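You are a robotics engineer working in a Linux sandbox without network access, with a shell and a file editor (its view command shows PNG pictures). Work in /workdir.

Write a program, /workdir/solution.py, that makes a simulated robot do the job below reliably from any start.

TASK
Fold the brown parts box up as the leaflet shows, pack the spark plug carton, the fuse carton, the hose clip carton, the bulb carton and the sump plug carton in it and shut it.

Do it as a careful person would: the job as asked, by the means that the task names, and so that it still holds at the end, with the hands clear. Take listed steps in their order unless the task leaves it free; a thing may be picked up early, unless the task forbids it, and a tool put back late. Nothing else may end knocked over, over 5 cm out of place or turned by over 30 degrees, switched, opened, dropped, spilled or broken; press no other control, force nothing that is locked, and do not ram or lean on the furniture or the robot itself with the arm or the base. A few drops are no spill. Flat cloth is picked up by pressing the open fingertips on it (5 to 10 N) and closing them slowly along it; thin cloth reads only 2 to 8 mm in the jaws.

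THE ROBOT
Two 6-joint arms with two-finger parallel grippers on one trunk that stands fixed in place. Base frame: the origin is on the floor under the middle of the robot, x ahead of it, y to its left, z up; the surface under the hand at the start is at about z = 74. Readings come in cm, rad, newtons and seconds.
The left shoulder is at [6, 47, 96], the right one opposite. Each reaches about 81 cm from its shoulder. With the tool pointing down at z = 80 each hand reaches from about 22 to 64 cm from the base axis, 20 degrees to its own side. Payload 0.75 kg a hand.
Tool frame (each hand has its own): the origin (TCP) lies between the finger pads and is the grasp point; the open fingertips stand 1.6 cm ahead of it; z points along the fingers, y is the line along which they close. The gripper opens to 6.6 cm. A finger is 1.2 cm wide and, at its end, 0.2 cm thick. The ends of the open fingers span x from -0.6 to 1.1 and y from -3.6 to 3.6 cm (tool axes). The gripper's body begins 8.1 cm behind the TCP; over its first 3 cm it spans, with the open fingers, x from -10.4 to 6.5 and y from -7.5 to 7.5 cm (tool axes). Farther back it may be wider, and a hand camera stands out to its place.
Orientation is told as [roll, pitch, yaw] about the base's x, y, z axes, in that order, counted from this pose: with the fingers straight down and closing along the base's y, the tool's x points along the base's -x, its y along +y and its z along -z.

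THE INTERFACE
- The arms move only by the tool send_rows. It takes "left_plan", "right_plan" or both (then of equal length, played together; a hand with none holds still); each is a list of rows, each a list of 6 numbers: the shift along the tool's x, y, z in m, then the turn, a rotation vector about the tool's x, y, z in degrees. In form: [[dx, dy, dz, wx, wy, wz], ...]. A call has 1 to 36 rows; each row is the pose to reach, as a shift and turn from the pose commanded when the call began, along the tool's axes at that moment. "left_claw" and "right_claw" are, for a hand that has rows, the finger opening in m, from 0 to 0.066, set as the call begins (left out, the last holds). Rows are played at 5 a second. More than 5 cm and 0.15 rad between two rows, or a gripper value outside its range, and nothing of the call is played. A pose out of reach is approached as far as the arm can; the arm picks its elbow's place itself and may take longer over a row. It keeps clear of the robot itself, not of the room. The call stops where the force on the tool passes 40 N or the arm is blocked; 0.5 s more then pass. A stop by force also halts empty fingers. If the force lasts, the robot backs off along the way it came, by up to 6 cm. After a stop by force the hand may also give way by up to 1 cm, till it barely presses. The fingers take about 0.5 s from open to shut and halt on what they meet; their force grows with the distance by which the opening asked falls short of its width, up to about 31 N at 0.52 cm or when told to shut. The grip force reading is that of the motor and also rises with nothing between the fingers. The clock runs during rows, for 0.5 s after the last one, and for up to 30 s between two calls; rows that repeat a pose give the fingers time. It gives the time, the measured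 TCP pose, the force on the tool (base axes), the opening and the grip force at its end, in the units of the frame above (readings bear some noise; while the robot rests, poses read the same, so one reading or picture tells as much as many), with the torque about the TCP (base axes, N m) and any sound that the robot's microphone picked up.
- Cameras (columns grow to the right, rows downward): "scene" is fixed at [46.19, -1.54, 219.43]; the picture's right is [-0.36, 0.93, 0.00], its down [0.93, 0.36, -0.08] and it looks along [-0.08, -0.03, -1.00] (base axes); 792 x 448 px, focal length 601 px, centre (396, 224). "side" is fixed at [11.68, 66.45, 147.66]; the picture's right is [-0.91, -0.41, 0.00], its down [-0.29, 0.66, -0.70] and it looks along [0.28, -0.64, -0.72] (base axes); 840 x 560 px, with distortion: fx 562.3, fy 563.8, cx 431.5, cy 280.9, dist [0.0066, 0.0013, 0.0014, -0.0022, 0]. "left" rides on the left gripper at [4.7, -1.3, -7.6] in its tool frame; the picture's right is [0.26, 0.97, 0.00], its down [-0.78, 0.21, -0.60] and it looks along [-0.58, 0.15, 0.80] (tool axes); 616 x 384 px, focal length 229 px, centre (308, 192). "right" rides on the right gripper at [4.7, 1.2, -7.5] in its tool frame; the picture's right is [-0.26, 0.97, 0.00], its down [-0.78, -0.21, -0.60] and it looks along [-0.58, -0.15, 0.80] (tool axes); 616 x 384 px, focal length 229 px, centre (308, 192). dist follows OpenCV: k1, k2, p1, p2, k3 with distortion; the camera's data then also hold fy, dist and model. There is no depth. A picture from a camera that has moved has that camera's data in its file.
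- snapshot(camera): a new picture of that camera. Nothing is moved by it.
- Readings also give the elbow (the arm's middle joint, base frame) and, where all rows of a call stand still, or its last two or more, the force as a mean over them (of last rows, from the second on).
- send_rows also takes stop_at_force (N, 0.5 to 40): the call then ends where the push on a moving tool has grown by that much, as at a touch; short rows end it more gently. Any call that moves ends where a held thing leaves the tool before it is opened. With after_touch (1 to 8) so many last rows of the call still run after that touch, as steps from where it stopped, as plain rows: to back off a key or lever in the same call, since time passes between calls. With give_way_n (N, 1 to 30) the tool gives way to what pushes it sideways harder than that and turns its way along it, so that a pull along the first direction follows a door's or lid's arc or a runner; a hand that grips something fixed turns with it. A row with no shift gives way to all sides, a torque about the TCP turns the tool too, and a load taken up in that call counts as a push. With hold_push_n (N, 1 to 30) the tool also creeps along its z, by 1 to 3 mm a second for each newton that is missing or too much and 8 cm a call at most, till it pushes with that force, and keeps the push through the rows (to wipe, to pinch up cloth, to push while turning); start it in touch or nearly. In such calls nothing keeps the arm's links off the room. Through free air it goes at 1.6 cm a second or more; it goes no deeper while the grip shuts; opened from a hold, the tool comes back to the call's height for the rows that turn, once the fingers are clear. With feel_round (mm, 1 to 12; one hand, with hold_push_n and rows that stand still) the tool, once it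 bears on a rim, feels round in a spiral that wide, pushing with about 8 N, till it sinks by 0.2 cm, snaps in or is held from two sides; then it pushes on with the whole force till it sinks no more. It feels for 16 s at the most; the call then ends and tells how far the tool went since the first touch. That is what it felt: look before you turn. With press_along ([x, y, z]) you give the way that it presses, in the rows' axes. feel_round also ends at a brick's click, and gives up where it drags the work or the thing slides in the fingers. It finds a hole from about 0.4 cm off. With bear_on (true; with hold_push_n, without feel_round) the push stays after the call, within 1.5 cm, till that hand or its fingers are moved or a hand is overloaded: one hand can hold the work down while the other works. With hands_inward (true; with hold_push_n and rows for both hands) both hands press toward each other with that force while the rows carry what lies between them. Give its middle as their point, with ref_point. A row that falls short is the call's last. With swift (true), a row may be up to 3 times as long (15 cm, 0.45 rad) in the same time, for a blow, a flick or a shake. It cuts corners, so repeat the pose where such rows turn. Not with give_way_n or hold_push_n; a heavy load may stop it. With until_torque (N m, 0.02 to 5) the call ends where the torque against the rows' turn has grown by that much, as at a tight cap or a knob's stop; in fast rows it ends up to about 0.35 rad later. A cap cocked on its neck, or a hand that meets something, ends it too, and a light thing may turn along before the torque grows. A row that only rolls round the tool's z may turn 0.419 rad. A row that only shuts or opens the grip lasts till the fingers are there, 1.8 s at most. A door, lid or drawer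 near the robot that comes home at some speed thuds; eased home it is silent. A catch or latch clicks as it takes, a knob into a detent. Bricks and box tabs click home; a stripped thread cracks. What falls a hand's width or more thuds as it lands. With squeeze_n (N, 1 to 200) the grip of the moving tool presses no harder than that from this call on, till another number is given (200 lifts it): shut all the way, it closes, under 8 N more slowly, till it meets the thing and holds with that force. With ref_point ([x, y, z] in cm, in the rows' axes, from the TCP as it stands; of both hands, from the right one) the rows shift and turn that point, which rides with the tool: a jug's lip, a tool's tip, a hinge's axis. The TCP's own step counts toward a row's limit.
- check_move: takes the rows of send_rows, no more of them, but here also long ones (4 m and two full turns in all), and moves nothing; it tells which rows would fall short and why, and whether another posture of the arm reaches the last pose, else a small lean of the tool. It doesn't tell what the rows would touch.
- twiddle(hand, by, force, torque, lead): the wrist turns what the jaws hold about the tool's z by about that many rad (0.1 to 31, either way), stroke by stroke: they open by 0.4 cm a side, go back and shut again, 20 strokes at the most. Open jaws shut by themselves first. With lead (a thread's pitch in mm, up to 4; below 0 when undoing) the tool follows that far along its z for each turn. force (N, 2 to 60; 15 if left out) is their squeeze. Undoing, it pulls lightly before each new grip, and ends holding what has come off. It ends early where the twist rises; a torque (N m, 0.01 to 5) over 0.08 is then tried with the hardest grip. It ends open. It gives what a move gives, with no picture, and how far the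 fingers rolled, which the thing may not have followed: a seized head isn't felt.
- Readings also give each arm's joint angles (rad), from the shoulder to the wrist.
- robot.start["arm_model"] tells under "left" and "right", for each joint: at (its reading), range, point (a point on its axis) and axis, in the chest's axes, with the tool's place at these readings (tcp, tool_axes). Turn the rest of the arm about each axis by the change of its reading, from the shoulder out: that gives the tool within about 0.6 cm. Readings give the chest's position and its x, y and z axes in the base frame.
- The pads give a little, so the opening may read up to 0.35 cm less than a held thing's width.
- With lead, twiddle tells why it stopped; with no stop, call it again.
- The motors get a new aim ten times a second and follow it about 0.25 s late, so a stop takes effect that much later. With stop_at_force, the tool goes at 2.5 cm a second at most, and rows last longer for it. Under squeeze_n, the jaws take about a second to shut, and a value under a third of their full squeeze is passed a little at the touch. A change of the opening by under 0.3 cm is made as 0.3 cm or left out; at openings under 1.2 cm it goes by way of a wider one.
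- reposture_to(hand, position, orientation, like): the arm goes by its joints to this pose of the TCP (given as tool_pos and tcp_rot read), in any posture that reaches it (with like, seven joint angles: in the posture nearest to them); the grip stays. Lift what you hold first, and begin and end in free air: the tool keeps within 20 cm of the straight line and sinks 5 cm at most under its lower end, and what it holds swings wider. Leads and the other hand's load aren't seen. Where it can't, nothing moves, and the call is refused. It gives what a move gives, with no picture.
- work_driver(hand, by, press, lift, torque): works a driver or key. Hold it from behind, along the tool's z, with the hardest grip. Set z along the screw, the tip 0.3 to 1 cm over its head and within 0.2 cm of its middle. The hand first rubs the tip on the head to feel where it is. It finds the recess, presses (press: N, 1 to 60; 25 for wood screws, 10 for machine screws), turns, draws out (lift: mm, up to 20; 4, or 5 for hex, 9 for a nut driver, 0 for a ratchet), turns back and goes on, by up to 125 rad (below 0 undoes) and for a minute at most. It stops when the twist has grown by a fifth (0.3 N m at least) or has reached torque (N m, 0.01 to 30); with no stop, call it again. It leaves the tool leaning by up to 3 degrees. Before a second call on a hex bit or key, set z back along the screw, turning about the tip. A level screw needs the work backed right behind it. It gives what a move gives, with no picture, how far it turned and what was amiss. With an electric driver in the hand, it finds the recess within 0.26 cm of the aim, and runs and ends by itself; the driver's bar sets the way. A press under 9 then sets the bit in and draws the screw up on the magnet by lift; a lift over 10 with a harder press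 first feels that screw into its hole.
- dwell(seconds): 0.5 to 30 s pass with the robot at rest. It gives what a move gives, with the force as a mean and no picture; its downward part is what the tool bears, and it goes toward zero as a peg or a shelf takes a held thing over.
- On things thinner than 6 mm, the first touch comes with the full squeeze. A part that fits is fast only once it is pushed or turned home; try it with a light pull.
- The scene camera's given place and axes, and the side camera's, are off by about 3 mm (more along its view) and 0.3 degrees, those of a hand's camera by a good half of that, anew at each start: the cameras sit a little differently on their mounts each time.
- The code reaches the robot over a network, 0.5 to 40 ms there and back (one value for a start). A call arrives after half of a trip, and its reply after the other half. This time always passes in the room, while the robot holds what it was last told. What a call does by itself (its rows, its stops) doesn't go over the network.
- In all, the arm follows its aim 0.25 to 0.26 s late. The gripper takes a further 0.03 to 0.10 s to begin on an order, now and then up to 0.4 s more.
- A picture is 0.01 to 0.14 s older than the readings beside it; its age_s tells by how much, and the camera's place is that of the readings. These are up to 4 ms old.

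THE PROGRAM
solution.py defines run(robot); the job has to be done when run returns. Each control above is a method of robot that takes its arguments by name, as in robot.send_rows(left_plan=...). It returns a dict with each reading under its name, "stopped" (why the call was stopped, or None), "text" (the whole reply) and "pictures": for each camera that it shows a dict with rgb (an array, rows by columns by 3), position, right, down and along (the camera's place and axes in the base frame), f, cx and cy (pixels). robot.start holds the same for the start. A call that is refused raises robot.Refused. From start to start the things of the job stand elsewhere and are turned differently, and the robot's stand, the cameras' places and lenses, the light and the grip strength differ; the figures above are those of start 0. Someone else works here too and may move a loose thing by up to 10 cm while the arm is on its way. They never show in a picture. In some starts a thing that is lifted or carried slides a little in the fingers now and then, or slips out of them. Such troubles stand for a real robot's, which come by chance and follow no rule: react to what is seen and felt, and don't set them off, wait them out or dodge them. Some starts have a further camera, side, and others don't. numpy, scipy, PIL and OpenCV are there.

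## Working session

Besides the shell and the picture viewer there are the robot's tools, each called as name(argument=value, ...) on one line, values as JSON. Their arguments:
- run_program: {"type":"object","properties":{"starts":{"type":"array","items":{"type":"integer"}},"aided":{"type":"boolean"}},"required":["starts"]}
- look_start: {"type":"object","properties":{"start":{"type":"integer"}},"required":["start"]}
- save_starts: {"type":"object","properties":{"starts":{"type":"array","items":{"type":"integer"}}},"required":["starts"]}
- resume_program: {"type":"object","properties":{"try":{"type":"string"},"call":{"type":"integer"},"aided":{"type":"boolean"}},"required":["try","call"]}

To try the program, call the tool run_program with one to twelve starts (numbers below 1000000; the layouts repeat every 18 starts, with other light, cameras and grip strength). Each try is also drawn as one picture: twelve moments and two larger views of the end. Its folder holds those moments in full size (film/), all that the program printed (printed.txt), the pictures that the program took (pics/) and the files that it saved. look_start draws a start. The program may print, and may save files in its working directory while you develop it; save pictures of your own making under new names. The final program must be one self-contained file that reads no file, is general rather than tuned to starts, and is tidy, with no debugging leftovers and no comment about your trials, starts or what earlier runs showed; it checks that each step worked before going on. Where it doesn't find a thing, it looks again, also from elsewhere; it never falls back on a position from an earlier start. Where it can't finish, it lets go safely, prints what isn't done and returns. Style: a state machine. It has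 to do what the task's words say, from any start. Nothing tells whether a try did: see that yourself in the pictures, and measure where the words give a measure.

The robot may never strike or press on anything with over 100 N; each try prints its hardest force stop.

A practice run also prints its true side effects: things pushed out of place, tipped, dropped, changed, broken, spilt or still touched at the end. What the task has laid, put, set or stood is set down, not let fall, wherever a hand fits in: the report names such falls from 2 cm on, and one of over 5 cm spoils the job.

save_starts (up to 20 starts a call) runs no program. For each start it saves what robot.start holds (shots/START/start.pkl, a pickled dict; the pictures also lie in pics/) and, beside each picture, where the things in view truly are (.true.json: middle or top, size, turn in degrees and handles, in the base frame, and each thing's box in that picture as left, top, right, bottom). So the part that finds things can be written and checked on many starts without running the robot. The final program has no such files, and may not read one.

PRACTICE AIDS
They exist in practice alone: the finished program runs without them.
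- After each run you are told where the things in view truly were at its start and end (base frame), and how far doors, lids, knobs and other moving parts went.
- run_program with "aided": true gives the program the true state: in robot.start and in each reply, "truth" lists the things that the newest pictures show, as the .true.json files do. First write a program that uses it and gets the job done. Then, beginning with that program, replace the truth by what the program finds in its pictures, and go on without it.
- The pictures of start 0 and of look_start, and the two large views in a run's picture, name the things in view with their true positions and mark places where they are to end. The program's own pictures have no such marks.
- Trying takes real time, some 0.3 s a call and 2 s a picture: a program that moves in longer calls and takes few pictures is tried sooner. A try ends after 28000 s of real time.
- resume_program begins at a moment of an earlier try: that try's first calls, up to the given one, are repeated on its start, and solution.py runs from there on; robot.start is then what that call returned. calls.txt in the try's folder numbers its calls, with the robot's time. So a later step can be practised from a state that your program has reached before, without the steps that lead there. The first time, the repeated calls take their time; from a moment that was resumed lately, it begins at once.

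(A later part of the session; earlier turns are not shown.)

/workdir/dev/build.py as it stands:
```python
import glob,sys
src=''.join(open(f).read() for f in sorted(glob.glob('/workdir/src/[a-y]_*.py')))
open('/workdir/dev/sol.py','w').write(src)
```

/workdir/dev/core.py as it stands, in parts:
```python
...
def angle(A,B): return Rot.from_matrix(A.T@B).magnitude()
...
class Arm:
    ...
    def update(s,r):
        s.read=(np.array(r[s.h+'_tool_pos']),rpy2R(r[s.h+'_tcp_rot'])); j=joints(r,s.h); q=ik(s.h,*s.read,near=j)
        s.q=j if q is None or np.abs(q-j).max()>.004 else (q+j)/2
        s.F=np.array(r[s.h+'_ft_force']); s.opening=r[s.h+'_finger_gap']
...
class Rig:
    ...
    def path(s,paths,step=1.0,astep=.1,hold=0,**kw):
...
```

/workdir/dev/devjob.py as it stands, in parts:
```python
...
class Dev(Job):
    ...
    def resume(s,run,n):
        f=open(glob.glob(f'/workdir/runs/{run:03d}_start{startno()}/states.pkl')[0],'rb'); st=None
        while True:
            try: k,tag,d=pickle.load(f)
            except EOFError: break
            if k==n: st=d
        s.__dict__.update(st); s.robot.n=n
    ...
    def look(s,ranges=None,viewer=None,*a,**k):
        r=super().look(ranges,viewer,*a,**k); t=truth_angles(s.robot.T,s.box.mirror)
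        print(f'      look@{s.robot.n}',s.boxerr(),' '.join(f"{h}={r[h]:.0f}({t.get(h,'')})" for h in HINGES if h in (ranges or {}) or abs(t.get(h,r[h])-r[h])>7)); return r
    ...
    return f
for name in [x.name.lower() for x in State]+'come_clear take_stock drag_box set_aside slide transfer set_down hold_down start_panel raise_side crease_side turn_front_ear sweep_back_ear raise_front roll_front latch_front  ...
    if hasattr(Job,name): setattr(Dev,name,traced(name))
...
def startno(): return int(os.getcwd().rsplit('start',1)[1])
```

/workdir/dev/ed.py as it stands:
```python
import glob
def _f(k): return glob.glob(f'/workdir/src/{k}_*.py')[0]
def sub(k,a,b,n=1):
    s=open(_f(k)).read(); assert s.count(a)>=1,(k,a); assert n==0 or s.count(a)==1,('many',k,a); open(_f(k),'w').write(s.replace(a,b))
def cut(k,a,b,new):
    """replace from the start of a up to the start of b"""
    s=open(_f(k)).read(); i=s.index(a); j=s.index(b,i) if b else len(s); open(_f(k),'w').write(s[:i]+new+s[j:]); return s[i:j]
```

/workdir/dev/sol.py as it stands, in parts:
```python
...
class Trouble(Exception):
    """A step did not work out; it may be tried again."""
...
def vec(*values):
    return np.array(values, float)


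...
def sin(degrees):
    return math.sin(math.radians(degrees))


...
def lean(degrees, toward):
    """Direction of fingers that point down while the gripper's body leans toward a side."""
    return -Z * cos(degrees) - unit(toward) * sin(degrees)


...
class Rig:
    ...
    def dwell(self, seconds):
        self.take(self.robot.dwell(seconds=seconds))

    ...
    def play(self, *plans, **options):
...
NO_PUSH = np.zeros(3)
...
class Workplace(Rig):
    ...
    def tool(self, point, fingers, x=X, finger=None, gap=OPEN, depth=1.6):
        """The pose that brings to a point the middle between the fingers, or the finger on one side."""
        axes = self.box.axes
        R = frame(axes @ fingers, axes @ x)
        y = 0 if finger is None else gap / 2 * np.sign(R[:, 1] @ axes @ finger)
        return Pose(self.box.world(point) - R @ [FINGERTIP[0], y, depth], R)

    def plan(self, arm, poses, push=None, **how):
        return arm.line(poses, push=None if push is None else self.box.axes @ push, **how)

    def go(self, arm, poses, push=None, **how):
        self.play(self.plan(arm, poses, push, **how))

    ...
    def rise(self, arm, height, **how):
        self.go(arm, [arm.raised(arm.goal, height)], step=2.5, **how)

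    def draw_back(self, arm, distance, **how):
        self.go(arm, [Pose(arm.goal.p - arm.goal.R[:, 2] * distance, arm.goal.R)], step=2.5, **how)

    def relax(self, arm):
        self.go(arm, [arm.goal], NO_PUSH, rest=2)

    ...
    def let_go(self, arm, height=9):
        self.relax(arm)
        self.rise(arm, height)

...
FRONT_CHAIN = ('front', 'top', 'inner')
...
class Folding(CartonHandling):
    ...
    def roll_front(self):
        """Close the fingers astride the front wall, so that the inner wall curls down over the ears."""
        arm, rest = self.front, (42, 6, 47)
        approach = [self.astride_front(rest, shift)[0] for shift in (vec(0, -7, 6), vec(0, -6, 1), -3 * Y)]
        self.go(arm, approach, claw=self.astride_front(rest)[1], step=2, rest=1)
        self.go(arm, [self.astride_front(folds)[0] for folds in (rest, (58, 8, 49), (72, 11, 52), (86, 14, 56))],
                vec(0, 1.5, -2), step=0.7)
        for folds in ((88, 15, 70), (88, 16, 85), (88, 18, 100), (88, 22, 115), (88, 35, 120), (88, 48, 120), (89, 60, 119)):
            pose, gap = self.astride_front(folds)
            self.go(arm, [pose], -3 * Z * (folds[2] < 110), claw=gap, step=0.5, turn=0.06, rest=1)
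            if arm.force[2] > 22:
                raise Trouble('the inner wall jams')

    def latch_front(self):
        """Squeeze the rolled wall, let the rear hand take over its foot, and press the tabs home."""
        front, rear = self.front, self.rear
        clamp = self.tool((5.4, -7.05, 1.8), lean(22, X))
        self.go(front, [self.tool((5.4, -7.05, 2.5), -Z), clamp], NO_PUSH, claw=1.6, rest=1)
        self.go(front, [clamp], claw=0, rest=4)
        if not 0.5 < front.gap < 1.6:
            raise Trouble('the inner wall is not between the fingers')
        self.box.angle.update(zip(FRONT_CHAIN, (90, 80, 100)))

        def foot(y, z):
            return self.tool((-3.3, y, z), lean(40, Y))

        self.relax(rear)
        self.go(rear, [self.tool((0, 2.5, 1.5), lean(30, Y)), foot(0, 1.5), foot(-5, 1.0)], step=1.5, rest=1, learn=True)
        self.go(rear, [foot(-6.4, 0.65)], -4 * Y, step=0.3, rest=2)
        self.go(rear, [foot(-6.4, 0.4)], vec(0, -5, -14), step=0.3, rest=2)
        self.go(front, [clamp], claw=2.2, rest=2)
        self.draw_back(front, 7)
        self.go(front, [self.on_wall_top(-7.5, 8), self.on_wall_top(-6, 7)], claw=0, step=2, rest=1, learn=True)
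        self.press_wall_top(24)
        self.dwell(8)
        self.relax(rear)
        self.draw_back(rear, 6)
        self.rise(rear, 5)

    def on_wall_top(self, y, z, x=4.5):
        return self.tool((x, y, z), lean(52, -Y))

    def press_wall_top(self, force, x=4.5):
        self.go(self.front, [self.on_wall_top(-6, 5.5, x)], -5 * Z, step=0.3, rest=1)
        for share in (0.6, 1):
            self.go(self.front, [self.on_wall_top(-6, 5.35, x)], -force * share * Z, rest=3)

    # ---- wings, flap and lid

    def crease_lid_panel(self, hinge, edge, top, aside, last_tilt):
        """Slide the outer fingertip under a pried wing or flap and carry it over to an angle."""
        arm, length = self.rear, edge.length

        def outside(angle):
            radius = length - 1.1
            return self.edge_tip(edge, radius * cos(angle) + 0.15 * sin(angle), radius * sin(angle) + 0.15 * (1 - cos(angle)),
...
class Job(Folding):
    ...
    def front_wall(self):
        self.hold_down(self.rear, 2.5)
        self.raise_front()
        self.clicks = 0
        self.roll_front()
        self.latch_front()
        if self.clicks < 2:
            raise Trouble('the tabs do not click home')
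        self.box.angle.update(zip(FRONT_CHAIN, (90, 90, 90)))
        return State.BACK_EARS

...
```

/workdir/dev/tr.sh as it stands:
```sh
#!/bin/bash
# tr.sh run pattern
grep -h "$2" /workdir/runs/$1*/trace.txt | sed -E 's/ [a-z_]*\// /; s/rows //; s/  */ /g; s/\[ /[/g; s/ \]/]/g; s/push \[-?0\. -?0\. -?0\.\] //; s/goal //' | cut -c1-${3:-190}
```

```bash
cd /workdir/dev; cat > e.py <<'E'
from ed import *
cut('f',"    def latch_front(self):","    def on_wall_top(",'''    def clamp_front(self):
        """Slide the fingers down the rolled wall and squeeze it shut; the tabs ride over the floor."""
        arm = self.front

        def astride(y, z, inward=0.0):
            return self.tool((5.4, y, z), lean(22, X + inward * Y))

        self.go(arm, [astride(-6.7, 2.8)], -2 * Z, claw=2.6, rest=1)
        self.go(arm, [astride(-6.3, 1.0, 0.3)], -4 * Z, claw=3.6, step=0.4, rest=1)
        for _ in range(3):
            self.go(arm, [astride(-6.9, 1.0, 0.3)], NO_PUSH, claw=0, rest=10)
            if 0.5 < arm.gap < 1.15:
                self.box.angle.update(zip(FRONT_CHAIN, (90, 80, 100)))
                return self.go(arm, [astride(-7.05, 1.0)], rest=1)
            self.go(arm, [arm.goal], claw=arm.gap + 0.5, rest=2)
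        raise Trouble('the front wall does not close up')

    def latch_front(self):
        """Let the rear hand take over the inner wall's foot, then press the tabs into their slots."""
        front, rear = self.front, self.rear

        def foot(y, z):
            """One fingertip against the wall while the other, under it, bears on the floor."""
            return self.tool((-4.5, y, z), lean(45, Y + 0.2 * X), X, -Y, 1.2)

        self.relax(rear)
        self.go(rear, [self.tool((0, 2.5, 1.5), lean(30, Y)), foot(0, 2.4), foot(-5.2, 1.9)], claw=1.2, step=1.5, rest=1, learn=True)
        self.go(rear, [foot(-6.5, 1.6)], -2 * Y, step=0.3, rest=2)
        self.go(rear, [foot(-6.5, 1.25)], vec(0, -3, -12), step=0.3, rest=2)
        self.go(front, [front.goal], claw=2.2, rest=2)
        self.draw_back(front, 8)
        self.go(front, [self.on_wall_top(-7.5, 8), self.on_wall_top(-6, 7)], claw=0, step=2, rest=1, learn=True)
        self.press_wall_top(34)
        self.relax(rear)
        self.go(rear, [foot(-5.8, 1.7)], step=0.15)
        self.draw_back(rear, 6)
        self.rise(rear, 5)
        self.dwell(6)

''')
cut('f',"    def press_wall_top(","    # ---- wings",'''    def press_wall_top(self, force, x=4.5):
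        """Bear on the front wall's top, harder step by step, until the arm feels a force."""
        arm, push = self.front, 0.4 * force
        self.go(arm, [self.on_wall_top(-6, 5.5, x)], -5 * Z, step=0.3, rest=1)
        for _ in range(4):
            self.go(arm, [self.on_wall_top(-6, 5.35, x)], -push * Z, rest=3)
            missing = force - np.linalg.norm(arm.force)
            if missing < 1.5:
                return
            push += 0.8 * missing

''')
sub('f',"(88, 35, 120), (88, 48, 120), (89, 60, 119)):","(88, 35, 120)):")
sub('g',"        self.latch_front()\n","        self.clamp_front()\n        self.latch_front()\n")
E
python e.py; sed -i 's/roll_front latch_front/roll_front clamp_front latch_front/' devjob.py; python build.py; cat > ../solution.py <<'E'
import sys; sys.path.insert(0,'/workdir/dev')
from devjob import *
@practice
def run(g):
    g.resume(54,{9:263,7:234}[startno()]); g.clicks=0
    g.roll_front()
    g.robot.watch=['front','top','inner','near side','far side','near front ear','far front ear']; g.robot.cams=['scene']
    g.clamp_front(); g.latch_front(); g.stack.append('latch_end')
    g.let_go(g.front,6); g.dwell(3); g.look({'front':(30,95)})
E
```

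```text
(no output)
```

resume_program(try="054_start7", call=234, aided=true)

```text
start 7: the program ran to its end; ended at 478 s after 47 calls; force stops 1, the hardest at 47 N; side effects: kit box is still touched; kit box roll is still touched; picture: runs/059_start7/film.png
truly, at the start (base frame, cm): brown parts box middle [44.1, -9.6, 74.1], turned 27.0 degrees; spark plug carton middle [49.1, 45.0, 75.1], turned 159.0 degrees; brown parts box inside top [44.0, -9.5, 74.3], turned 27.0 degrees; fuse carton middle [33.7, 30.1, 75.0], turned -106.0 degrees; hose clip carton middle [59.2, 26.5, 75.2], turned -25.0 degrees; bulb carton middle [26.6, -30.2, 75.1], turned -145.0 degrees; sump plug carton middle [45.2, -35.9, 75.1], turned 61.0 degrees; brown parts box left front ear middle [37.2, -24.4, 74.1], turned to -0.0 degrees (shut 90.0, open 0.0); brown parts box left side middle [32.7, -15.5, 74.1], turned to 0.0 degrees (shut 90.0, open 0.0); brown parts box front wall middle [48.6, -18.6, 74.1], turned to -0.0 degrees (shut 90.0, open 0.0); brown parts box wall top middle [50.0, -21.3, 74.1], turned to -0.0 degrees (shut 90.0, open 0.0); brown parts box inner wall middle [51.3, -23.9, 74.1], turned to -0.0 degrees (shut 90.0, open 0.0); brown parts box left back ear middle [28.1, -6.5, 74.1], turned to 0.0 degrees (shut 90.0, open 0.0); brown parts box lid flap middle [31.0, 16.0, 74.1], turned to 0.0 degrees (shut 90.0, open 0.0); brown parts box left lid wing middle [24.6, 2.8, 74.1], turned to 0.0 degrees (shut 90.0, open 0.0); brown parts box lid middle [35.2, 7.9, 74.1], turned to 0.0 degrees (shut 90.0, open 0.0)
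truly, at the end (base frame, cm): brown parts box middle [38.5, -2.1, 75.5], turned 18.0 degrees; spark plug carton middle [49.1, 45.0, 75.1], turned 159.0 degrees; brown parts box inside top [38.4, -1.9, 75.7], turned 18.0 degrees; fuse carton middle [27.6, 44.3, 75.0], turned -101.0 degrees; hose clip carton middle [59.2, 26.5, 75.2], turned -25.0 degrees; bulb carton middle [26.6, -30.2, 75.1], turned -145.0 degrees; sump plug carton middle [47.8, -35.5, 75.1], turned 63.0 degrees; brown parts box left front ear middle [33.9, -11.4, 76.9], turned to 89.6 degrees (shut 90.0, open 0.0); brown parts box inner wall middle [40.7, -8.8, 77.1], turned to 84.4 degrees (shut 90.0, open 0.0); brown parts box right front ear middle [47.6, -6.8, 77.2], turned to 89.6 degrees (shut 90.0, open 0.0); brown parts box front wall middle [40.9, -9.4, 77.0], turned to 89.5 degrees (shut 90.0, open 0.0); brown parts box wall top middle [40.9, -9.5, 79.6], turned to 94.9 degrees (shut 90.0, open 0.0); brown parts box right side middle [48.2, 0.7, 78.3], turned to 90.1 degrees (shut 90.0, open 0.0); brown parts box left side middle [28.9, -5.7, 77.9], turned to 90.1 degrees (shut 90.0, open 0.0); brown parts box back wall middle [35.3, 7.4, 77.0], turned to -1.9 degrees (shut 90.0, open 0.0); brown parts box right back ear middle [46.2, 10.2, 79.9], turned to -23.0 degrees (shut 90.0, open 0.0)
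truly, parts that move: brown parts box left front ear turns from 90 (shut) to 0 (open) degrees: -0 at the start, -0 to 90.8 on the way, 89.6 at the end; brown parts box left side turns from 90 (shut) to 0 (open) degrees: 0 at the start, 0 to 90.2 on the way, 90.1 at the end; brown parts box front wall turns from 90 (shut) to 0 (open) degrees: -0 at the start, -0 to 90.5 on the way, 89.5 at the end; brown parts box wall top turns from 90 (shut) to 0 (open) degrees: -0 at the start, -0 to 98.3 on the way, 94.9 at the end; brown parts box inner wall turns from 90 (shut) to 0 (open) degrees: -0 at the start, -0 to 110.2 on the way, 84.4 at the end; brown parts box left back ear turns from 90 (shut) to 0 (open) degrees: 0 at the start, 0 to 0 on the way, 0 at the end; brown parts box lid flap turns from 90 (shut) to 0 (open) degrees: 0 at the start, 0 to 0 on the way, 0 at the end; brown parts box left lid wing turns from 90 (shut) to 0 (open) degrees: 0 at the start, 0 to 0 on the way, 0 at the end
```

resume_program(try="054_start9", call=263, aided=true)

```text
start 9: the program ran to its end; ended at 506 s after 45 calls; force stops 1, the hardest at 43 N; side effects: kit box is still touched; kit box inner is still touched; kit box roll is still touched; picture: runs/060_start9/film.png
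truly, at the start (base frame, cm): brown parts box middle [43.3, 3.7, 74.1], turned 171.0 degrees; spark plug carton middle [26.3, 44.3, 75.1], turned 0.0 degrees; brown parts box inside top [43.3, 3.6, 74.3], turned 171.0 degrees; fuse carton middle [36.9, 43.5, 75.0], turned 117.0 degrees; hose clip carton middle [42.2, 33.8, 75.2], turned 141.0 degrees; bulb carton middle [50.1, -31.8, 75.1], turned 116.0 degrees; sump plug carton middle [65.7, -33.5, 75.1], turned 178.0 degrees; brown parts box right back ear middle [29.2, -4.3, 74.1], turned to 0.0 degrees (shut 90.0, open 0.0); brown parts box right front ear middle [32.1, 15.5, 74.1], turned to -0.0 degrees (shut 90.0, open 0.0); brown parts box right lid wing middle [28.8, -14.3, 74.1], turned to 0.0 degrees (shut 90.0, open 0.0); brown parts box right side middle [30.6, 5.6, 74.1], turned to 0.0 degrees (shut 90.0, open 0.0); brown parts box inner wall middle [45.7, 19.6, 74.1], turned to -0.0 degrees (shut 90.0, open 0.0); brown parts box wall top middle [45.3, 16.6, 74.1], turned to -0.0 degrees (shut 90.0, open 0.0); brown parts box back wall middle [41.8, -6.2, 74.1], turned to -0.0 degrees (shut 90.0, open 0.0); brown parts box front wall middle [44.8, 13.7, 74.1], turned to -0.0 degrees (shut 90.0, open 0.0); brown parts box lid middle [40.4, -15.7, 74.1], turned to -0.0 degrees (shut 90.0, open 0.0)
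truly, at the end (base frame, cm): brown parts box middle [37.9, 1.8, 75.5], turned 163.0 degrees; spark plug carton middle [26.3, 44.3, 75.1], turned 0.0 degrees; brown parts box inside top [37.9, 1.6, 75.7], turned 163.0 degrees; fuse carton middle [36.9, 43.5, 75.0], turned 117.0 degrees; hose clip carton middle [48.4, 32.0, 75.2], turned 139.0 degrees; bulb carton middle [50.7, -36.0, 75.1], turned 117.0 degrees; sump plug carton middle [65.7, -33.5, 75.1], turned 178.0 degrees; brown parts box inner wall middle [40.0, 8.6, 77.3], turned to 111.1 degrees (shut 90.0, open 0.0); brown parts box right front ear middle [33.1, 11.0, 76.9], turned to 89.6 degrees (shut 90.0, open 0.0); brown parts box front wall middle [40.2, 9.2, 76.9], turned to 90.0 degrees (shut 90.0, open 0.0); brown parts box wall top middle [40.2, 9.3, 79.7], turned to 68.9 degrees (shut 90.0, open 0.0); brown parts box left side middle [47.7, -0.7, 78.3], turned to 90.1 degrees (shut 90.0, open 0.0); brown parts box right side middle [28.3, 5.1, 78.0], turned to 89.6 degrees (shut 90.0, open 0.0); brown parts box back wall middle [35.0, -7.8, 77.1], turned to -3.0 degrees (shut 90.0, open 0.0); brown parts box left back ear middle [46.7, -10.1, 79.9], turned to -37.0 degrees (shut 90.0, open 0.0); brown parts box right back ear middle [24.1, -3.5, 79.5], turned to -29.8 degrees (shut 90.0, open 0.0)
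truly, parts that move: brown parts box right back ear turns from 90 (shut) to 0 (open) degrees: 0 at the start, -29.8 to 0 on the way, -29.8 at the end; brown parts box right front ear turns from 90 (shut) to 0 (open) degrees: -0 at the start, -0 to 90.1 on the way, 89.6 at the end; brown parts box right lid wing turns from 90 (shut) to 0 (open) degrees: 0 at the start, 0 to 0 on the way, 0 at the end; brown parts box right side turns from 90 (shut) to 0 (open) degrees: 0 at the start, 0 to 89.6 on the way, 89.6 at the end; brown parts box inner wall turns from 90 (shut) to 0 (open) degrees: -0 at the start, -0 to 139.3 on the way, 111.1 at the end; brown parts box wall top turns from 90 (shut) to 0 (open) degrees: -0 at the start, -0 to 69.5 on the way, 68.9 at the end; brown parts box back wall turns from 90 (shut) to 0 (open) degrees: -0 at the start, -3 to 0.2 on the way, -3 at the end; brown parts box front wall turns from 90 (shut) to 0 (open) degrees: -0 at the start, -0 to 90.5 on the way, 90 at the end
```

```bash
cd /workdir/dev; for r in 059 060; do cat ../runs/${r}_*/out.txt | cut -c1-200; ./tr.sh $r 'latch\|clamp' 210; done
```

```text
roll_front @234 t=0
   !! call 239 stopped: stopped in row 3 (right hand): the held thing left the tool; the commanded pose is now the measured one | clock: 441.2 left_tool_pos: [40.46, -1.26, 75.09] left_tcp_rot: [-0.48
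   !! call 242 stopped: stopped in row 4 (right hand): the held thing left the tool; the commanded pose is now the measured one | clock: 444.4 left_tool_pos: [40.5, -1.29, 75.1] left_tcp_rot: [-0.478,
   !! call 244 stopped: stopped in row 4 (right hand): the held thing left the tool; the commanded pose is now the measured one | clock: 447.0 left_tool_pos: [40.51, -1.31, 75.1] left_tcp_rot: [-0.48,
clamp_front @245 t=448
latch_front @253 t=455
   !! call 268 heard: click, click
   !! call 280 stopped: stopped in row 3 (left hand): the force on the tool passed its limit at 47 N (the readings are from after the stop); the commanded pose is now the measured one | clock: 478.4 l
Traceback (most recent call last):
  File "/workdir/dev/devjob.py", line 90, in run
    try: body(g)
         ~~~~^^^
  File "solution.py", line 8, in run
    g.clamp_front(); g.latch_front(); g.stack.append('latch_end')
                     ~~~~~~~~~~~~~^^
  File "/workdir/dev/devjob.py", line 82, in f
    try: return getattr(Job,name)(s,*a,**k)
                ~~~~~~~~~~~~~~~~~^^^^^^^^^^
  File "/workdir/dev/sol.py", line 1541, in latch_front
    self.draw_back(rear, 6)
    ~~~~~~~~~~~~~~^^^^^^^^^
  File "/workdir/dev/sol.py", line 878, in draw_back
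    self.go(arm, [Pose(arm.goal.p - arm.goal.R[:, 2] * distance, arm.goal.R)], step=2.5, **how)
    ~~~~~~~^^^^^^^^^^^^^^^^^^^^^^^^^^^^^^^^^^^^^^^^^^^^^^^^^^^^^^^^^^^^^^^^^^^^^^^^^^^^^^^^^^^^
  File "/workdir/dev/sol.py", line 869, in go
    self.play(self.plan(arm, poses, push, **how))
    ~~~~~~~~~^^^^^^^^^^^^^^^^^^^^^^^^^^^^^^^^^^^^
  File "/workdir/dev/sol.py", line 728, in play
    rows = rows[self.send(list(before), rows[:36], options):]
                ~~~~~~~~~^^^^^^^^^^^^^^^^^^^^^^^^^^^^^^^^^^
  File "/workdir/dev/sol.py", line 763, in send
    raise Trouble(reply['stopped'])
sol.Trouble: stopped in row 3 (left hand): the force on the tool passed its limit at 47 N (the readings are from after the stop); the commanded pose is now the measured one

end @281 t=478 real 107 cpu 1
247 450 clamp_front r 6 [5.77 -6.7 4.38] off [-0.02 0.52 0.37] F [1.61 -0.36 6.1] push [0. 0. -2.] gap 2.62 || [0.29 0.38] 1 90 98 48 90 90 90 90
249 452 clamp_front r 6 [5.74 -6.12 2.57] off [0.14 0.38 0.19] F [1.52 -0.86 5.7] push [0. 0. -4.] gap 3.62 || [0.29 0.38] 1 90 98 56 90 90 90 90
251 454 clamp_front r 11 [5.74 -6.72 2.57] off [0.15 -0.11 0.23] F [4.59 -3.49 4.2] gap 0.92 || [0.29 0.48] 1 90 70 110 90 90 90 90
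253 455 clamp_front r 3 [5.77 -7.05 2.58] off [0.06 0.15 0.33] F [3.22 -0.62 4.2] gap 0.84 || [0.29 0.48] 1 90 70 110 90 90 90 90
255 457 latch_front l 3 [-0.12 3.3 1.79] off [-0.58 0.06 0.05] F [1.45 2.04 2.2] gap 0.0 || [0.09 0.48] 1 90 70 110 90 90 90 90
257 459 latch_front l 10 [-4.53 -3.64 2.64] off [-0.07 0.02 -0.11] F [2.02 3.45 2.1] gap 1.2 || [0.09 0.48] 1 90 70 110 90 90 90 90
259 461 latch_front l 7 [-4.53 -4.94 2.34] off [0.28 -0.31 0.32] F [2.28 4.86 1.9] push [0. -2. 0.] gap 1.18 || [-0.4 0.06] -0 90 70 110 90 90 90 90
261 462 latch_front l 4 [-4.53 -4.94 1.99] off [0.41 -0.32 0.06] F [1.17 5.53 13.4] push [-0. -3. -12.] gap 1.1 || [-0.4 -0.04] -0 90 71 109 90 90 90 90
263 464 latch_front r 3 [5.77 -7.05 2.58] off [-0.36 -0.23 0.25] F [-0.62 0.89 -1.2] gap 2.24 || [-0.39 -0.14] -0 90 76 103 90 90 90 90
265 465 latch_front r 4 [8.76 -7.05 9.99] off [-0.14 0.14 0.05] F [-1.55 1.96 -1.9] gap 2.24 || [-0.39 -0.14] -0 90 76 103 90 90 90 90
267 468 latch_front r 12 [4.25 -7.26 7.99] off [-0.03 -0.14 -0.25] F [0.94 -1.48 1.3] gap 0.0 || [-0.39 -0.14] -0 90 77 102 90 90 90 90
269 470 latch_front r 6 [4.25 -7.26 6.49] off [0.16 -0.03 0.04] F [3.89 -3.81 7.4] push [0. 0. -5.] gap 0.0 || [-0.39 -0.14] -0 90 81 98 90 90 90 90
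271 471 latch_front r 4 [4.25 -7.26 6.34] off [0.17 0.03 0.02] F [1.52 -0.96 16.1] push [0. 0. -13.6] gap 0.0 || [-0.39 -0.14] -0 90 89 90 90 90 90 90
273 473 latch_front r 4 [4.25 -7.26 6.34] off [0.21 0.05 -0.04] F [0.42 -0.79 30.8] push [0. 0. -27.84] gap 0.0 || [-0.39 -0.14] -0 90 94 85 90 90 90 90
275 474 latch_front r 4 [4.25 -7.26 6.34] off [0.17 0.04 -0.06] F [0.5 0.01 33.3] push [0. 0. -30.39] gap 0.0 || [-0.39 -0.14] -0 90 94 85 90 90 90 90
277 475 latch_front l 3 [-4.53 -4.94 1.99] off [0.43 -0.42 -0.04] F [1.11 -0.27 0.2] gap 1.1 || [-0.39 -0.14] -0 90 94 85 90 90 90 90
279 477 latch_front l 6 [-4.53 -4.24 2.44] off [0.64 -0.48 -0.44] F [-4.56 -10.01 -6.7] gap 1.16 || [-0.01 0.37] 3 90 95 84 90 90 90 90
281 478 latch_front l 3 [-3.69 -0.08 6.68] off [0.92 -1.3 -4.02] F [1.07 1.13 -0.5] gap 1.14 || [2.44 2.73] 17 90 95 84 90 90 90 90
roll_front @263 t=0
   !! call 270 stopped: stopped in row 3 (left hand): the held thing left the tool; the commanded pose is now the measured one | clock: 473.6 left_tool_pos: [35.08, 10.96, 79.03] left_tcp_rot: [-0.319
clamp_front @272 t=475
latch_front @280 t=483
   !! call 307 stopped: stopped in row 3 (right hand): the force on the tool passed its limit at 43 N (the readings are from after the stop); the commanded pose is now the measured one | clock: 505.9 
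Traceback (most recent call last):
  File "/workdir/dev/devjob.py", line 90, in run
    try: body(g)
         ~~~~^^^
  File "solution.py", line 8, in run
    g.clamp_front(); g.latch_front(); g.stack.append('latch_end')
                     ~~~~~~~~~~~~~^^
  File "/workdir/dev/devjob.py", line 82, in f
    try: return getattr(Job,name)(s,*a,**k)
                ~~~~~~~~~~~~~~~~~^^^^^^^^^^
  File "/workdir/dev/sol.py", line 1541, in latch_front
    self.draw_back(rear, 6)
    ~~~~~~~~~~~~~~^^^^^^^^^
  File "/workdir/dev/sol.py", line 878, in draw_back
    self.go(arm, [Pose(arm.goal.p - arm.goal.R[:, 2] * distance, arm.goal.R)], step=2.5, **how)
    ~~~~~~~^^^^^^^^^^^^^^^^^^^^^^^^^^^^^^^^^^^^^^^^^^^^^^^^^^^^^^^^^^^^^^^^^^^^^^^^^^^^^^^^^^^^
  File "/workdir/dev/sol.py", line 869, in go
    self.play(self.plan(arm, poses, push, **how))
    ~~~~~~~~~^^^^^^^^^^^^^^^^^^^^^^^^^^^^^^^^^^^^
  File "/workdir/dev/sol.py", line 728, in play
    rows = rows[self.send(list(before), rows[:36], options):]
                ~~~~~~~~~^^^^^^^^^^^^^^^^^^^^^^^^^^^^^^^^^^
  File "/workdir/dev/sol.py", line 763, in send
    raise Trouble(reply['stopped'])
sol.Trouble: stopped in row 3 (right hand): the force on the tool passed its limit at 43 N (the readings are from after the stop); the commanded pose is now the measured one

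end @308 t=506 real 97 cpu 1
274 477 clamp_front l 6 [5.77 -6.7 4.38] off [0.17 0.46 0.08] F [0.5 1.7 4.1] push [0. 0. -2.] gap 2.66 || [-0.26 -0.01] 1 90 10 139 90 90 90 90
276 479 clamp_front l 6 [5.74 -6.12 2.57] off [0.14 0.37 0.01] F [-0.7 -0.3 6.2] push [0. 0. -4.] gap 3.57 || [-0.26 -0.01] 1 90 8 139 89 90 90 90
278 482 clamp_front l 11 [5.74 -6.72 2.57] off [0.08 -0.1 0.01] F [2.3 -0.7 -1.4] gap 0.93 || [-0.26 -0.01] 1 90 58 121 90 90 90 90
280 483 clamp_front l 3 [5.77 -7.05 2.58] off [0.14 0.08 -0.03] F [0.4 1.1 0.4] gap 0.82 || [-0.26 -0.01] 1 90 58 121 90 90 90 90
282 484 latch_front r 3 [-0.22 3.34 1.79] off [-0.37 -0.12 0.07] F [1.5 0.8 0.9] gap 0.0 || [-0.26 -0.01] 1 90 58 121 90 90 90 90
284 486 latch_front r 10 [-4.53 -3.64 2.64] off [-0.22 0.12 -0.19] F [1.5 2.6 1.5] gap 1.2 || [-0.46 -0.11] 1 90 59 121 90 90 90 90
286 488 latch_front r 7 [-4.53 -4.94 2.34] off [0.61 -0.59 0.22] F [1.6 5.2 2.6] push [-0. -2. 0.] gap 1.18 || [-0.76 -0.51] 1 90 59 120 90 90 90 90
288 490 latch_front r 4 [-4.53 -4.94 1.99] off [0.64 -0.51 -0.03] F [2.21 6.3 15.6] push [0. -3. -12.] gap 1.1 || [-0.76 -0.61] 1 90 59 120 90 90 90 90
290 491 latch_front l 3 [5.77 -7.05 2.58] off [-0.31 -0.36 0.05] F [-0.6 1. -0.6] gap 2.21 || [-0.76 -0.61] 1 90 58 120 90 90 90 90
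292 492 latch_front l 4 [8.76 -7.05 9.99] off [-0.16 -0.06 -0.09] F [-1.1 2.3 -1.5] gap 2.21 || [-0.76 -0.61] 1 90 57 120 90 90 90 90
294 496 latch_front l 12 [4.25 -7.26 7.99] off [0.12 -0.04 -0.34] F [2.5 -1.7 1.1] gap 0.0 || [-0.76 -0.61] 1 90 57 120 90 90 90 90
296 497 latch_front l 6 [4.25 -7.26 6.49] off [0.17 0.02 0.08] F [3.6 -5.4 10.6] push [0. 0. -5.] gap 0.0 || [-0.76 -0.61] 1 90 57 120 90 90 90 90
298 499 latch_front l 4 [4.25 -7.26 6.34] off [0.14 0.09 0.16] F [3.1 -2.4 18.] push [0. 0. -13.6] gap 0.0 || [-0.76 -0.61] 1 90 65 114 90 90 90 90
300 500 latch_front l 4 [4.25 -7.26 6.34] off [0.15 0.1 0.13] F [1.7 -1.6 30.6] push [0. 0. -26.06] gap 0.0 || [-0.76 -0.61] 1 90 69 110 90 90 90 90
302 501 latch_front l 4 [4.25 -7.26 6.34] off [0.14 0.09 0.11] F [1. -0.4 33.6] push [0. 0. -28.71] gap 0.0 || [-0.76 -0.61] 1 90 69 109 90 90 90 90
304 503 latch_front r 3 [-4.53 -4.94 1.99] off [0.66 -0.6 0.03] F [4.9 2.8 5.5] gap 1.12 || [-0.76 -0.61] 1 90 69 109 90 90 90 90
306 504 latch_front r 6 [-4.53 -4.24 2.44] off [0.77 -0.63 -0.41] F [-4.01 -10.4 -6.4] gap 1.14 || [-0.46 -0.11] -1 90 70 109 90 90 90 90
308 506 latch_front r 3 [-3.69 -0.08 6.68] off [1.52 -1.37 -4.11] F [0.7 -0.2 -1.] gap 1.31 || [2.45 2.38] -17 90 69 111 90 90 90 90
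```

```bash
cd /workdir; cat > solution.py <<'E'
import sys; sys.path.insert(0,'/workdir/dev')
from devjob import *
def latch(self):
    arm=self.front
    def astride(y, z, tilt, gap):
        return self.tool((5.4, y, z), lean(tilt, Y), X, Y, gap)
    self.go(arm, [astride(-5.4, 2.8, 0, 2.6)], -2 * Z, claw=2.6, rest=1)
    self.go(arm, [astride(-4.5, 1.1, 5, 3.6)], -4 * Z, claw=3.6, step=0.4, rest=1)
    self.go(arm, [astride(-6.5, 1.1, 5, 0.9)], NO_PUSH, claw=0, rest=10)
    self.go(arm, [astride(-6.6, 1.1, 0, 0.9)], claw=1.3, rest=2)
    self.go(arm, [arm.goal], claw=0, rest=4)
    for tilt in (5,10,15,20):
        self.go(arm, [astride(-6.6, 1.1-tilt/50, tilt, 0.9+4.4*sin(tilt))], -12*Z*min(1,tilt/10), turn=0.04, rest=3)
    self.dwell(5)
    self.go(arm, [astride(-5.9, 1.0, 15, 3.6)], NO_PUSH, claw=3.6, rest=2)
    self.draw_back(arm, 7)
    self.dwell(3); self.rise(arm,3)
@practice
def run(g):
    g.resume(54,{9:263,7:234}[startno()]); g.clicks=0
    g.roll_front()
    g.robot.watch=['front','top','inner','near side','far side','near front ear','far front ear']; g.robot.cams=['scene']
    g.stack.append('latch'); latch(g); g.look({'front':(30,95)})
E
```

```text
(no output)
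```

resume_program(try="054_start9", call=263, aided=true)

```text
start 9: the program ran to its end; ended at 504 s after 40 calls; force stops 0; side effects: kit box is still touched; picture: runs/061_start9/film.png
truly, at the start (base frame, cm): brown parts box middle [43.3, 3.7, 74.1], turned 171.0 degrees; spark plug carton middle [26.3, 44.3, 75.1], turned 0.0 degrees; brown parts box inside top [43.3, 3.6, 74.3], turned 171.0 degrees; fuse carton middle [36.9, 43.5, 75.0], turned 117.0 degrees; hose clip carton middle [42.2, 33.8, 75.2], turned 141.0 degrees; bulb carton middle [50.1, -31.8, 75.1], turned 116.0 degrees; sump plug carton middle [65.7, -33.5, 75.1], turned 178.0 degrees; brown parts box right back ear middle [29.2, -4.3, 74.1], turned to 0.0 degrees (shut 90.0, open 0.0); brown parts box right front ear middle [32.1, 15.5, 74.1], turned to -0.0 degrees (shut 90.0, open 0.0); brown parts box right lid wing middle [28.8, -14.3, 74.1], turned to 0.0 degrees (shut 90.0, open 0.0); brown parts box right side middle [30.6, 5.6, 74.1], turned to 0.0 degrees (shut 90.0, open 0.0); brown parts box inner wall middle [45.7, 19.6, 74.1], turned to -0.0 degrees (shut 90.0, open 0.0); brown parts box wall top middle [45.3, 16.6, 74.1], turned to -0.0 degrees (shut 90.0, open 0.0); brown parts box back wall middle [41.8, -6.2, 74.1], turned to -0.0 degrees (shut 90.0, open 0.0); brown parts box front wall middle [44.8, 13.7, 74.1], turned to -0.0 degrees (shut 90.0, open 0.0); brown parts box lid middle [40.4, -15.7, 74.1], turned to -0.0 degrees (shut 90.0, open 0.0)
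truly, at the end (base frame, cm): brown parts box middle [40.6, 4.2, 74.1], turned -180.0 degrees; spark plug carton middle [26.3, 44.3, 75.1], turned 0.0 degrees; brown parts box inside top [40.6, 4.1, 74.3], turned -180.0 degrees; fuse carton middle [36.9, 43.5, 75.0], turned 117.0 degrees; hose clip carton middle [48.4, 32.0, 75.2], turned 139.0 degrees; bulb carton middle [50.7, -36.0, 75.1], turned 117.0 degrees; sump plug carton middle [65.7, -33.5, 75.1], turned 178.0 degrees; brown parts box back wall middle [40.7, -5.8, 74.2], turned to 0.3 degrees (shut 90.0, open 0.0); brown parts box inner wall middle [40.6, 12.4, 79.5], turned to 81.4 degrees (shut 90.0, open 0.0); brown parts box right front ear middle [33.4, 11.3, 76.8], turned to 89.0 degrees (shut 90.0, open 0.0); brown parts box left side middle [50.7, 4.3, 76.8], turned to 90.4 degrees (shut 90.0, open 0.0); brown parts box wall top middle [40.5, 14.9, 78.7], turned to 35.0 degrees (shut 90.0, open 0.0); brown parts box right side middle [30.5, 4.2, 76.8], turned to 90.3 degrees (shut 90.0, open 0.0); brown parts box front wall middle [40.5, 13.3, 76.3], turned to 52.1 degrees (shut 90.0, open 0.0); brown parts box left front ear middle [47.8, 11.4, 76.8], turned to 88.9 degrees (shut 90.0, open 0.0); brown parts box left back ear middle [52.6, -5.1, 76.8], turned to -37.1 degrees (shut 90.0, open 0.0)
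truly, parts that move: brown parts box right back ear turns from 90 (shut) to 0 (open) degrees: 0 at the start, 0 to 0 on the way, 0 at the end; brown parts box right front ear turns from 90 (shut) to 0 (open) degrees: -0 at the start, -0 to 90 on the way, 89 at the end; brown parts box right lid wing turns from 90 (shut) to 0 (open) degrees: 0 at the start, 0 to 0 on the way, 0 at the end; brown parts box right side turns from 90 (shut) to 0 (open) degrees: 0 at the start, 0 to 90.4 on the way, 90.3 at the end; brown parts box inner wall turns from 90 (shut) to 0 (open) degrees: -0 at the start, -0 to 140 on the way, 81.4 at the end; brown parts box wall top turns from 90 (shut) to 0 (open) degrees: -0 at the start, -0 to 62.1 on the way, 35 at the end; brown parts box back wall turns from 90 (shut) to 0 (open) degrees: -0 at the start, -0 to 0.4 on the way, 0.3 at the end; brown parts box front wall turns from 90 (shut) to 0 (open) degrees: -0 at the start, -0 to 90.5 on the way, 52.1 at the end
```

```bash
cd /workdir/dev; for r in 061; do cat ../runs/${r}_*/out.txt | cut -c1-200; ./tr.sh $r 'latch\|clamp' 210; done
```

```text
roll_front @263 t=0
   !! call 270 stopped: stopped in row 3 (left hand): the held thing left the tool; the commanded pose is now the measured one | clock: 473.6 left_tool_pos: [35.09, 10.96, 79.03] left_tcp_rot: [-0.316
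      look@303 box [40.4   4.27] 179.7 err [-0.2   0.07] -0.3 front=56(52.1) top=6(35.0) inner=42(81.4)
end @303 t=504 real 88 cpu 2
274 476 latch l 4 [5.15 -6.7 4.4] off [0.08 0.38 0.2] F [0.9 1.1 4.9] push [0. 0. -2.] gap 2.66 || [-0.26 -0.01] 1 90 9 139 90 90 90 90
276 478 latch l 6 [5.15 -6.15 2.85] off [0.33 0.18 -0.29] F [1.5 -0.2 2.1] push [0. 0. -4.] gap 3.6 || [-0.26 -0.01] 1 90 9 140 90 90 90 90
278 481 latch l 11 [5.15 -6.81 2.73] off [0.28 -0.18 -0.22] F [1.1 1.3 -4.2] gap 0.86 || [-0.26 -0.11] -0 90 58 122 90 90 90 90
280 482 latch l 3 [5.15 -7.05 2.7] off [0.24 0.24 -0.03] F [-1.5 3.2 0.5] gap 1.34 || [-0.26 -0.11] -0 90 51 123 90 90 90 90
282 484 latch l 5 [5.15 -7.05 2.7] off [0.3 -0.01 -0.14] F [-0.1 3. 0.6] gap 0.82 || [-0.26 -0.11] -0 90 58 122 90 90 90 90
284 486 latch l 6 [5.15 -7.1 2.65] off [0.26 0.15 -0.08] F [2.5 -3.2 8.9] push [0. 0. -6.] gap 0.86 || [-0.26 -0.11] -0 90 59 120 90 90 90 90
286 488 latch l 6 [5.15 -7.14 2.62] off [0.24 0.22 -0.13] F [3.7 -4.7 12.6] push [0. 0. -12.] gap 1.07 || [-0.26 -0.11] -0 90 60 120 90 90 90 90
288 489 latch l 6 [5.15 -7.17 2.61] off [0.21 0.2 -0.17] F [4.29 -6.5 13.9] push [0. 0. -12.] gap 1.46 || [-0.26 -0.11] -0 90 60 119 90 90 90 90
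290 491 latch l 6 [5.15 -7.18 2.61] off [0.19 0.19 -0.09] F [4.99 -7.9 14.9] push [0. 0. -12.] gap 1.86 || [-0.26 -0.11] -0 90 62 118 90 90 90 90
294 498 latch l 3 [5.15 -7.22 3.01] off [0.08 0.1 -0.13] F [-1.4 4.2 -1.9] gap 3.58 || [-0.26 -0.01] -0 90 51 119 90 90 90 90
296 499 latch l 3 [5.15 -5.41 9.77] off [0.03 -0.23 -0.15] F [-0.9 -0.1 -1.4] gap 3.55 || [-0.26 -0.01] -0 52 35 82 90 90 89 89
300 504 latch l 2 [5.15 -5.41 12.77] off [0.05 -0.29 -0.11] F [0.8 -0.4 -3.1] gap 3.55 || [-0.26 -0.01] -0 52 35 81 90 90 89 89
```

```bash
cd /workdir; cat > solution.py <<'E'
import sys; sys.path.insert(0,'/workdir/dev')
from devjob import *
def latch(self):
    arm,rear=self.front,self.rear
    def astride(y, z, tilt, gap):
        return self.tool((5.4, y, z), lean(tilt, Y), X, Y, gap)
    self.go(arm, [astride(-5.4, 2.8, 0, 2.6)], -2 * Z, claw=2.6, rest=1)
    self.go(arm, [astride(-4.5, 1.2, 5, 3.6)], -4 * Z, claw=3.6, step=0.4, rest=1)
    self.go(arm, [astride(-6.5, 1.2, 5, 0.9)], NO_PUSH, claw=0, rest=10)
    self.go(arm, [astride(-6.6, 1.2, 0, 0.9)], rest=1)
    def top(y,z): return self.tool((-4, y, z), lean(66, Y))
    self.relax(rear)
    self.go(rear, [self.tool((0, 3.5, 3), lean(30, Y)), top(-2, 7), top(-7.7, 6.9)], step=1.5, rest=1, learn=True)
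    self.go(rear, [top(-7.7, 5.8)], -5*Z, step=0.3, rest=1)
    self.play(self.plan(arm,[arm.goal],claw=0,rest=3), squeeze_n=5)
    for f in (10,15,20,24,28):
        self.go(rear, [top(-7.7, 5.6)], -f*Z, rest=3)
        if np.linalg.norm(rear.force)>33: break
    self.play(self.plan(arm,[arm.goal],claw=2.6,rest=3), squeeze_n=200)
    self.draw_back(arm, 8)
    self.dwell(4)
    self.relax(rear); self.go(rear,[top(-6,8),top(0,10)],step=2)
    self.dwell(3); self.rise(arm,3)
@practice
def run(g):
    g.resume(54,{9:263,7:234}[startno()]); g.clicks=0
    g.roll_front()
    g.robot.watch=['front','top','inner','near side','far side','near front ear','far front ear']; g.robot.cams=['scene']
    g.stack.append('latch'); latch(g); g.box.angle.update(front=90,top=85,inner=95); g.look({'front':(30,95)})
E
```

```text
(no output)
```

resume_program(try="054_start9", call=263, aided=true)

```text
start 9: the program ran to its end; ended at 512 s after 52 calls; force stops 0; side effects: kit box roll is still touched; picture: runs/062_start9/film.png
truly, at the start (base frame, cm): brown parts box middle [43.3, 3.7, 74.1], turned 171.0 degrees; spark plug carton middle [26.3, 44.3, 75.1], turned 0.0 degrees; brown parts box inside top [43.3, 3.6, 74.3], turned 171.0 degrees; fuse carton middle [36.9, 43.5, 75.0], turned 117.0 degrees; hose clip carton middle [42.2, 33.8, 75.2], turned 141.0 degrees; bulb carton middle [50.1, -31.8, 75.1], turned 116.0 degrees; sump plug carton middle [65.7, -33.5, 75.1], turned 178.0 degrees; brown parts box right back ear middle [29.2, -4.3, 74.1], turned to 0.0 degrees (shut 90.0, open 0.0); brown parts box right front ear middle [32.1, 15.5, 74.1], turned to -0.0 degrees (shut 90.0, open 0.0); brown parts box right lid wing middle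 [28.8, -14.3, 74.1], turned to 0.0 degrees (shut 90.0, open 0.0); brown parts box right side middle [30.6, 5.6, 74.1], turned to 0.0 degrees (shut 90.0, open 0.0); brown parts box inner wall middle [45.7, 19.6, 74.1], turned to -0.0 degrees (shut 90.0, open 0.0); brown parts box wall top middle [45.3, 16.6, 74.1], turned to -0.0 degrees (shut 90.0, open 0.0); brown parts box back wall middle [41.8, -6.2, 74.1], turned to -0.0 degrees (shut 90.0, open 0.0); brown parts box front wall middle [44.8, 13.7, 74.1], turned to -0.0 degrees (shut 90.0, open 0.0); brown parts box lid middle [40.4, -15.7, 74.1], turned to -0.0 degrees (shut 90.0, open 0.0)
truly, at the end (base frame, cm): brown parts box middle [40.8, -2.3, 77.5], turned -180.0 degrees; spark plug carton middle [26.3, 44.3, 75.1], turned 0.0 degrees; brown parts box inside top [40.8, -2.5, 77.6], turned -180.0 degrees; fuse carton middle [36.9, 43.5, 75.0], turned 117.0 degrees; hose clip carton middle [48.4, 32.0, 75.2], turned 139.0 degrees; bulb carton middle [50.7, -36.0, 75.1], turned 117.0 degrees; sump plug carton middle [65.7, -33.5, 75.1], turned 178.0 degrees; brown parts box wall top middle [40.7, 4.0, 83.7], turned to 85.9 degrees (shut 90.0, open 0.0); brown parts box inner wall middle [40.8, 4.0, 81.1], turned to 93.3 degrees (shut 90.0, open 0.0); brown parts box front wall middle [40.7, 4.7, 81.1], turned to 89.5 degrees (shut 90.0, open 0.0); brown parts box left side middle [50.9, -2.6, 80.1], turned to 90.2 degrees (shut 90.0, open 0.0); brown parts box right front ear middle [33.5, 4.3, 81.1], turned to 89.6 degrees (shut 90.0, open 0.0); brown parts box right side middle [30.6, -2.7, 80.1], turned to 90.2 degrees (shut 90.0, open 0.0); brown parts box left back ear middle [52.7, -12.0, 78.9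], turned to -37.1 degrees (shut 90.0, open 0.0); brown parts box back wall middle [40.8, -12.3, 76.2], turned to 1.4 degrees (shut 90.0, open 0.0); brown parts box right back ear middle [29.2, -12.2, 78.8], turned to -29.8 degrees (shut 90.0, open 0.0)
truly, parts that move: brown parts box right back ear turns from 90 (shut) to 0 (open) degrees: 0 at the start, -29.8 to 0 on the way, -29.8 at the end; brown parts box right front ear turns from 90 (shut) to 0 (open) degrees: -0 at the start, -0 to 90.1 on the way, 89.6 at the end; brown parts box right lid wing turns from 90 (shut) to 0 (open) degrees: 0 at the start, 0 to 0 on the way, 0 at the end; brown parts box right side turns from 90 (shut) to 0 (open) degrees: 0 at the start, 0 to 90.2 on the way, 90.2 at the end; brown parts box inner wall turns from 90 (shut) to 0 (open) degrees: -0 at the start, -0 to 140 on the way, 93.3 at the end; brown parts box wall top turns from 90 (shut) to 0 (open) degrees: -0 at the start, -0 to 90.5 on the way, 85.9 at the end; brown parts box back wall turns from 90 (shut) to 0 (open) degrees: -0 at the start, -0.9 to 1.4 on the way, 1.4 at the end; brown parts box front wall turns from 90 (shut) to 0 (open) degrees: -0 at the start, -0 to 90.5 on the way, 89.5 at the end
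```

```bash
cd /workdir/dev; for r in 062; do cat ../runs/${r}_*/out.txt | cut -c1-200; ./tr.sh $r 'latch\|clamp' 210; done
```

```text
roll_front @263 t=0
   !! call 270 stopped: stopped in row 3 (left hand): the held thing left the tool; the commanded pose is now the measured one | clock: 473.5 left_tool_pos: [35.07, 10.96, 79.02] left_tcp_rot: [-0.323
   !! call 299 heard: click, click
      look@315 box [40.18 -2.8 ] 179.9 err [-0.62 -0.5 ] -0.1 front=90(89.5)
end @315 t=512 real 113 cpu 2
274 476 latch l 4 [5.15 -6.7 4.4] off [0.14 0.33 0.06] F [0.2 1.8 4.1] push [0. 0. -2.] gap 2.67 || [-0.26 -0.01] 1 90 9 139 90 90 90 90
276 478 latch l 5 [5.15 -6.15 2.95] off [0.28 0.17 -0.35] F [1.5 0.3 2.] push [0. 0. -4.] gap 3.62 || [-0.26 -0.01] 1 90 9 140 90 90 90 90
278 481 latch l 11 [5.15 -6.81 2.83] off [0.31 -0.12 -0.24] F [0.3 1.9 -3.3] gap 0.88 || [-0.26 -0.11] -0 90 58 122 90 90 90 90
280 482 latch l 2 [5.15 -7.05 2.8] off [0.27 0.01 -0.15] F [-1. 1.8 -1.2] gap 0.82 || [-0.26 -0.11] -0 90 58 122 90 90 90 90
282 483 latch r 3 [-0.22 3.34 1.79] off [-0.32 0.03 -0.05] F [1.2 1.7 2.3] gap 0.0 || [-0.26 -0.11] -0 90 58 121 90 90 90 90
284 486 latch r 14 [-4.25 -6.24 7.55] off [-0.29 0.09 -0.19] F [2.3 3. 1.5] gap 0.0 || [-0.56 -0.31] 1 90 58 121 90 90 90 90
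286 488 latch r 5 [-4.25 -6.24 6.45] off [-0.22 0.07 0.25] F [1.3 4.2 8.9] push [0. 0. -5.] gap 0.0 || [-0.56 -0.31] 1 90 59 121 90 90 90 90
288 489 latch l 4 [5.15 -7.05 2.8] off [0.07 -0.26 -0.15] F [0. 1.5 -3.4] gap 0.88 || [-0.56 -0.31] 1 90 60 120 90 90 90 90
290 491 latch r 4 [-4.25 -6.24 6.25] off [-0.27 -0.01 0.41] F [1.4 1.7 14.7] push [0. 0. -10.] gap 0.0 || [-0.56 -0.41] 1 90 60 120 90 90 90 90
292 492 latch r 4 [-4.25 -6.24 6.25] off [-0.27 -0.01 0.33] F [1.5 2.1 20.2] push [0. 0. -15.] gap 0.0 || [-0.56 -0.41] 1 90 60 119 90 90 90 90
294 493 latch r 4 [-4.25 -6.24 6.25] off [-0.18 -0.09 0.34] F [0.1 0.9 23.3] push [0. 0. -20.] gap 0.0 || [-0.56 -0.41] 1 90 61 119 90 90 90 90
296 495 latch r 4 [-4.25 -6.24 6.25] off [-0.15 -0.06 0.27] F [-1.9 -1.3 27.8] push [0. 0. -24.] gap 0.0 || [-0.56 -0.41] 1 90 67 112 90 90 90 90
298 497 latch r 4 [-4.25 -6.24 6.25] off [-0.11 -0.01 0.17] F [0.1 0.6 32.6] push [0. 0. -28.] gap 0.0 || [-0.56 -0.41] 1 90 75 105 90 90 90 90
300 498 latch l 4 [5.15 -7.05 2.8] off [-0.03 -0.34 -0.08] F [-0.2 0.5 -1.3] gap 2.59 || [-0.56 -0.41] 1 90 90 91 90 90 90 90
302 500 latch l 4 [5.15 -7.05 10.8] off [-0.07 -0.31 -0.28] F [0.6 -0.1 -1.3] gap 2.59 || [-0.56 -0.41] 1 90 90 90 90 90 90 90
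306 505 latch r 3 [-4.25 -6.24 6.25] off [-0.23 0.03 0.11] F [0.1 0.5 0.8] gap 0.0 || [-0.56 -0.51] -0 90 90 90 90 90 90 90
308 507 latch r 6 [-4.25 1.46 10.65] off [-0.13 0.05 -0.08] F [-2.4 -1.6 -2.3] gap 0.0 || [-0.45 6.49] -0 90 87 92 90 90 90 90
312 512 latch l 2 [5.15 -7.05 13.8] off [-0.1 -0.27 -0.3] F [-0. -0.6 -2.] gap 2.59 || [-0.45 6.49] -0 90 86 93 90 90 90 90
```

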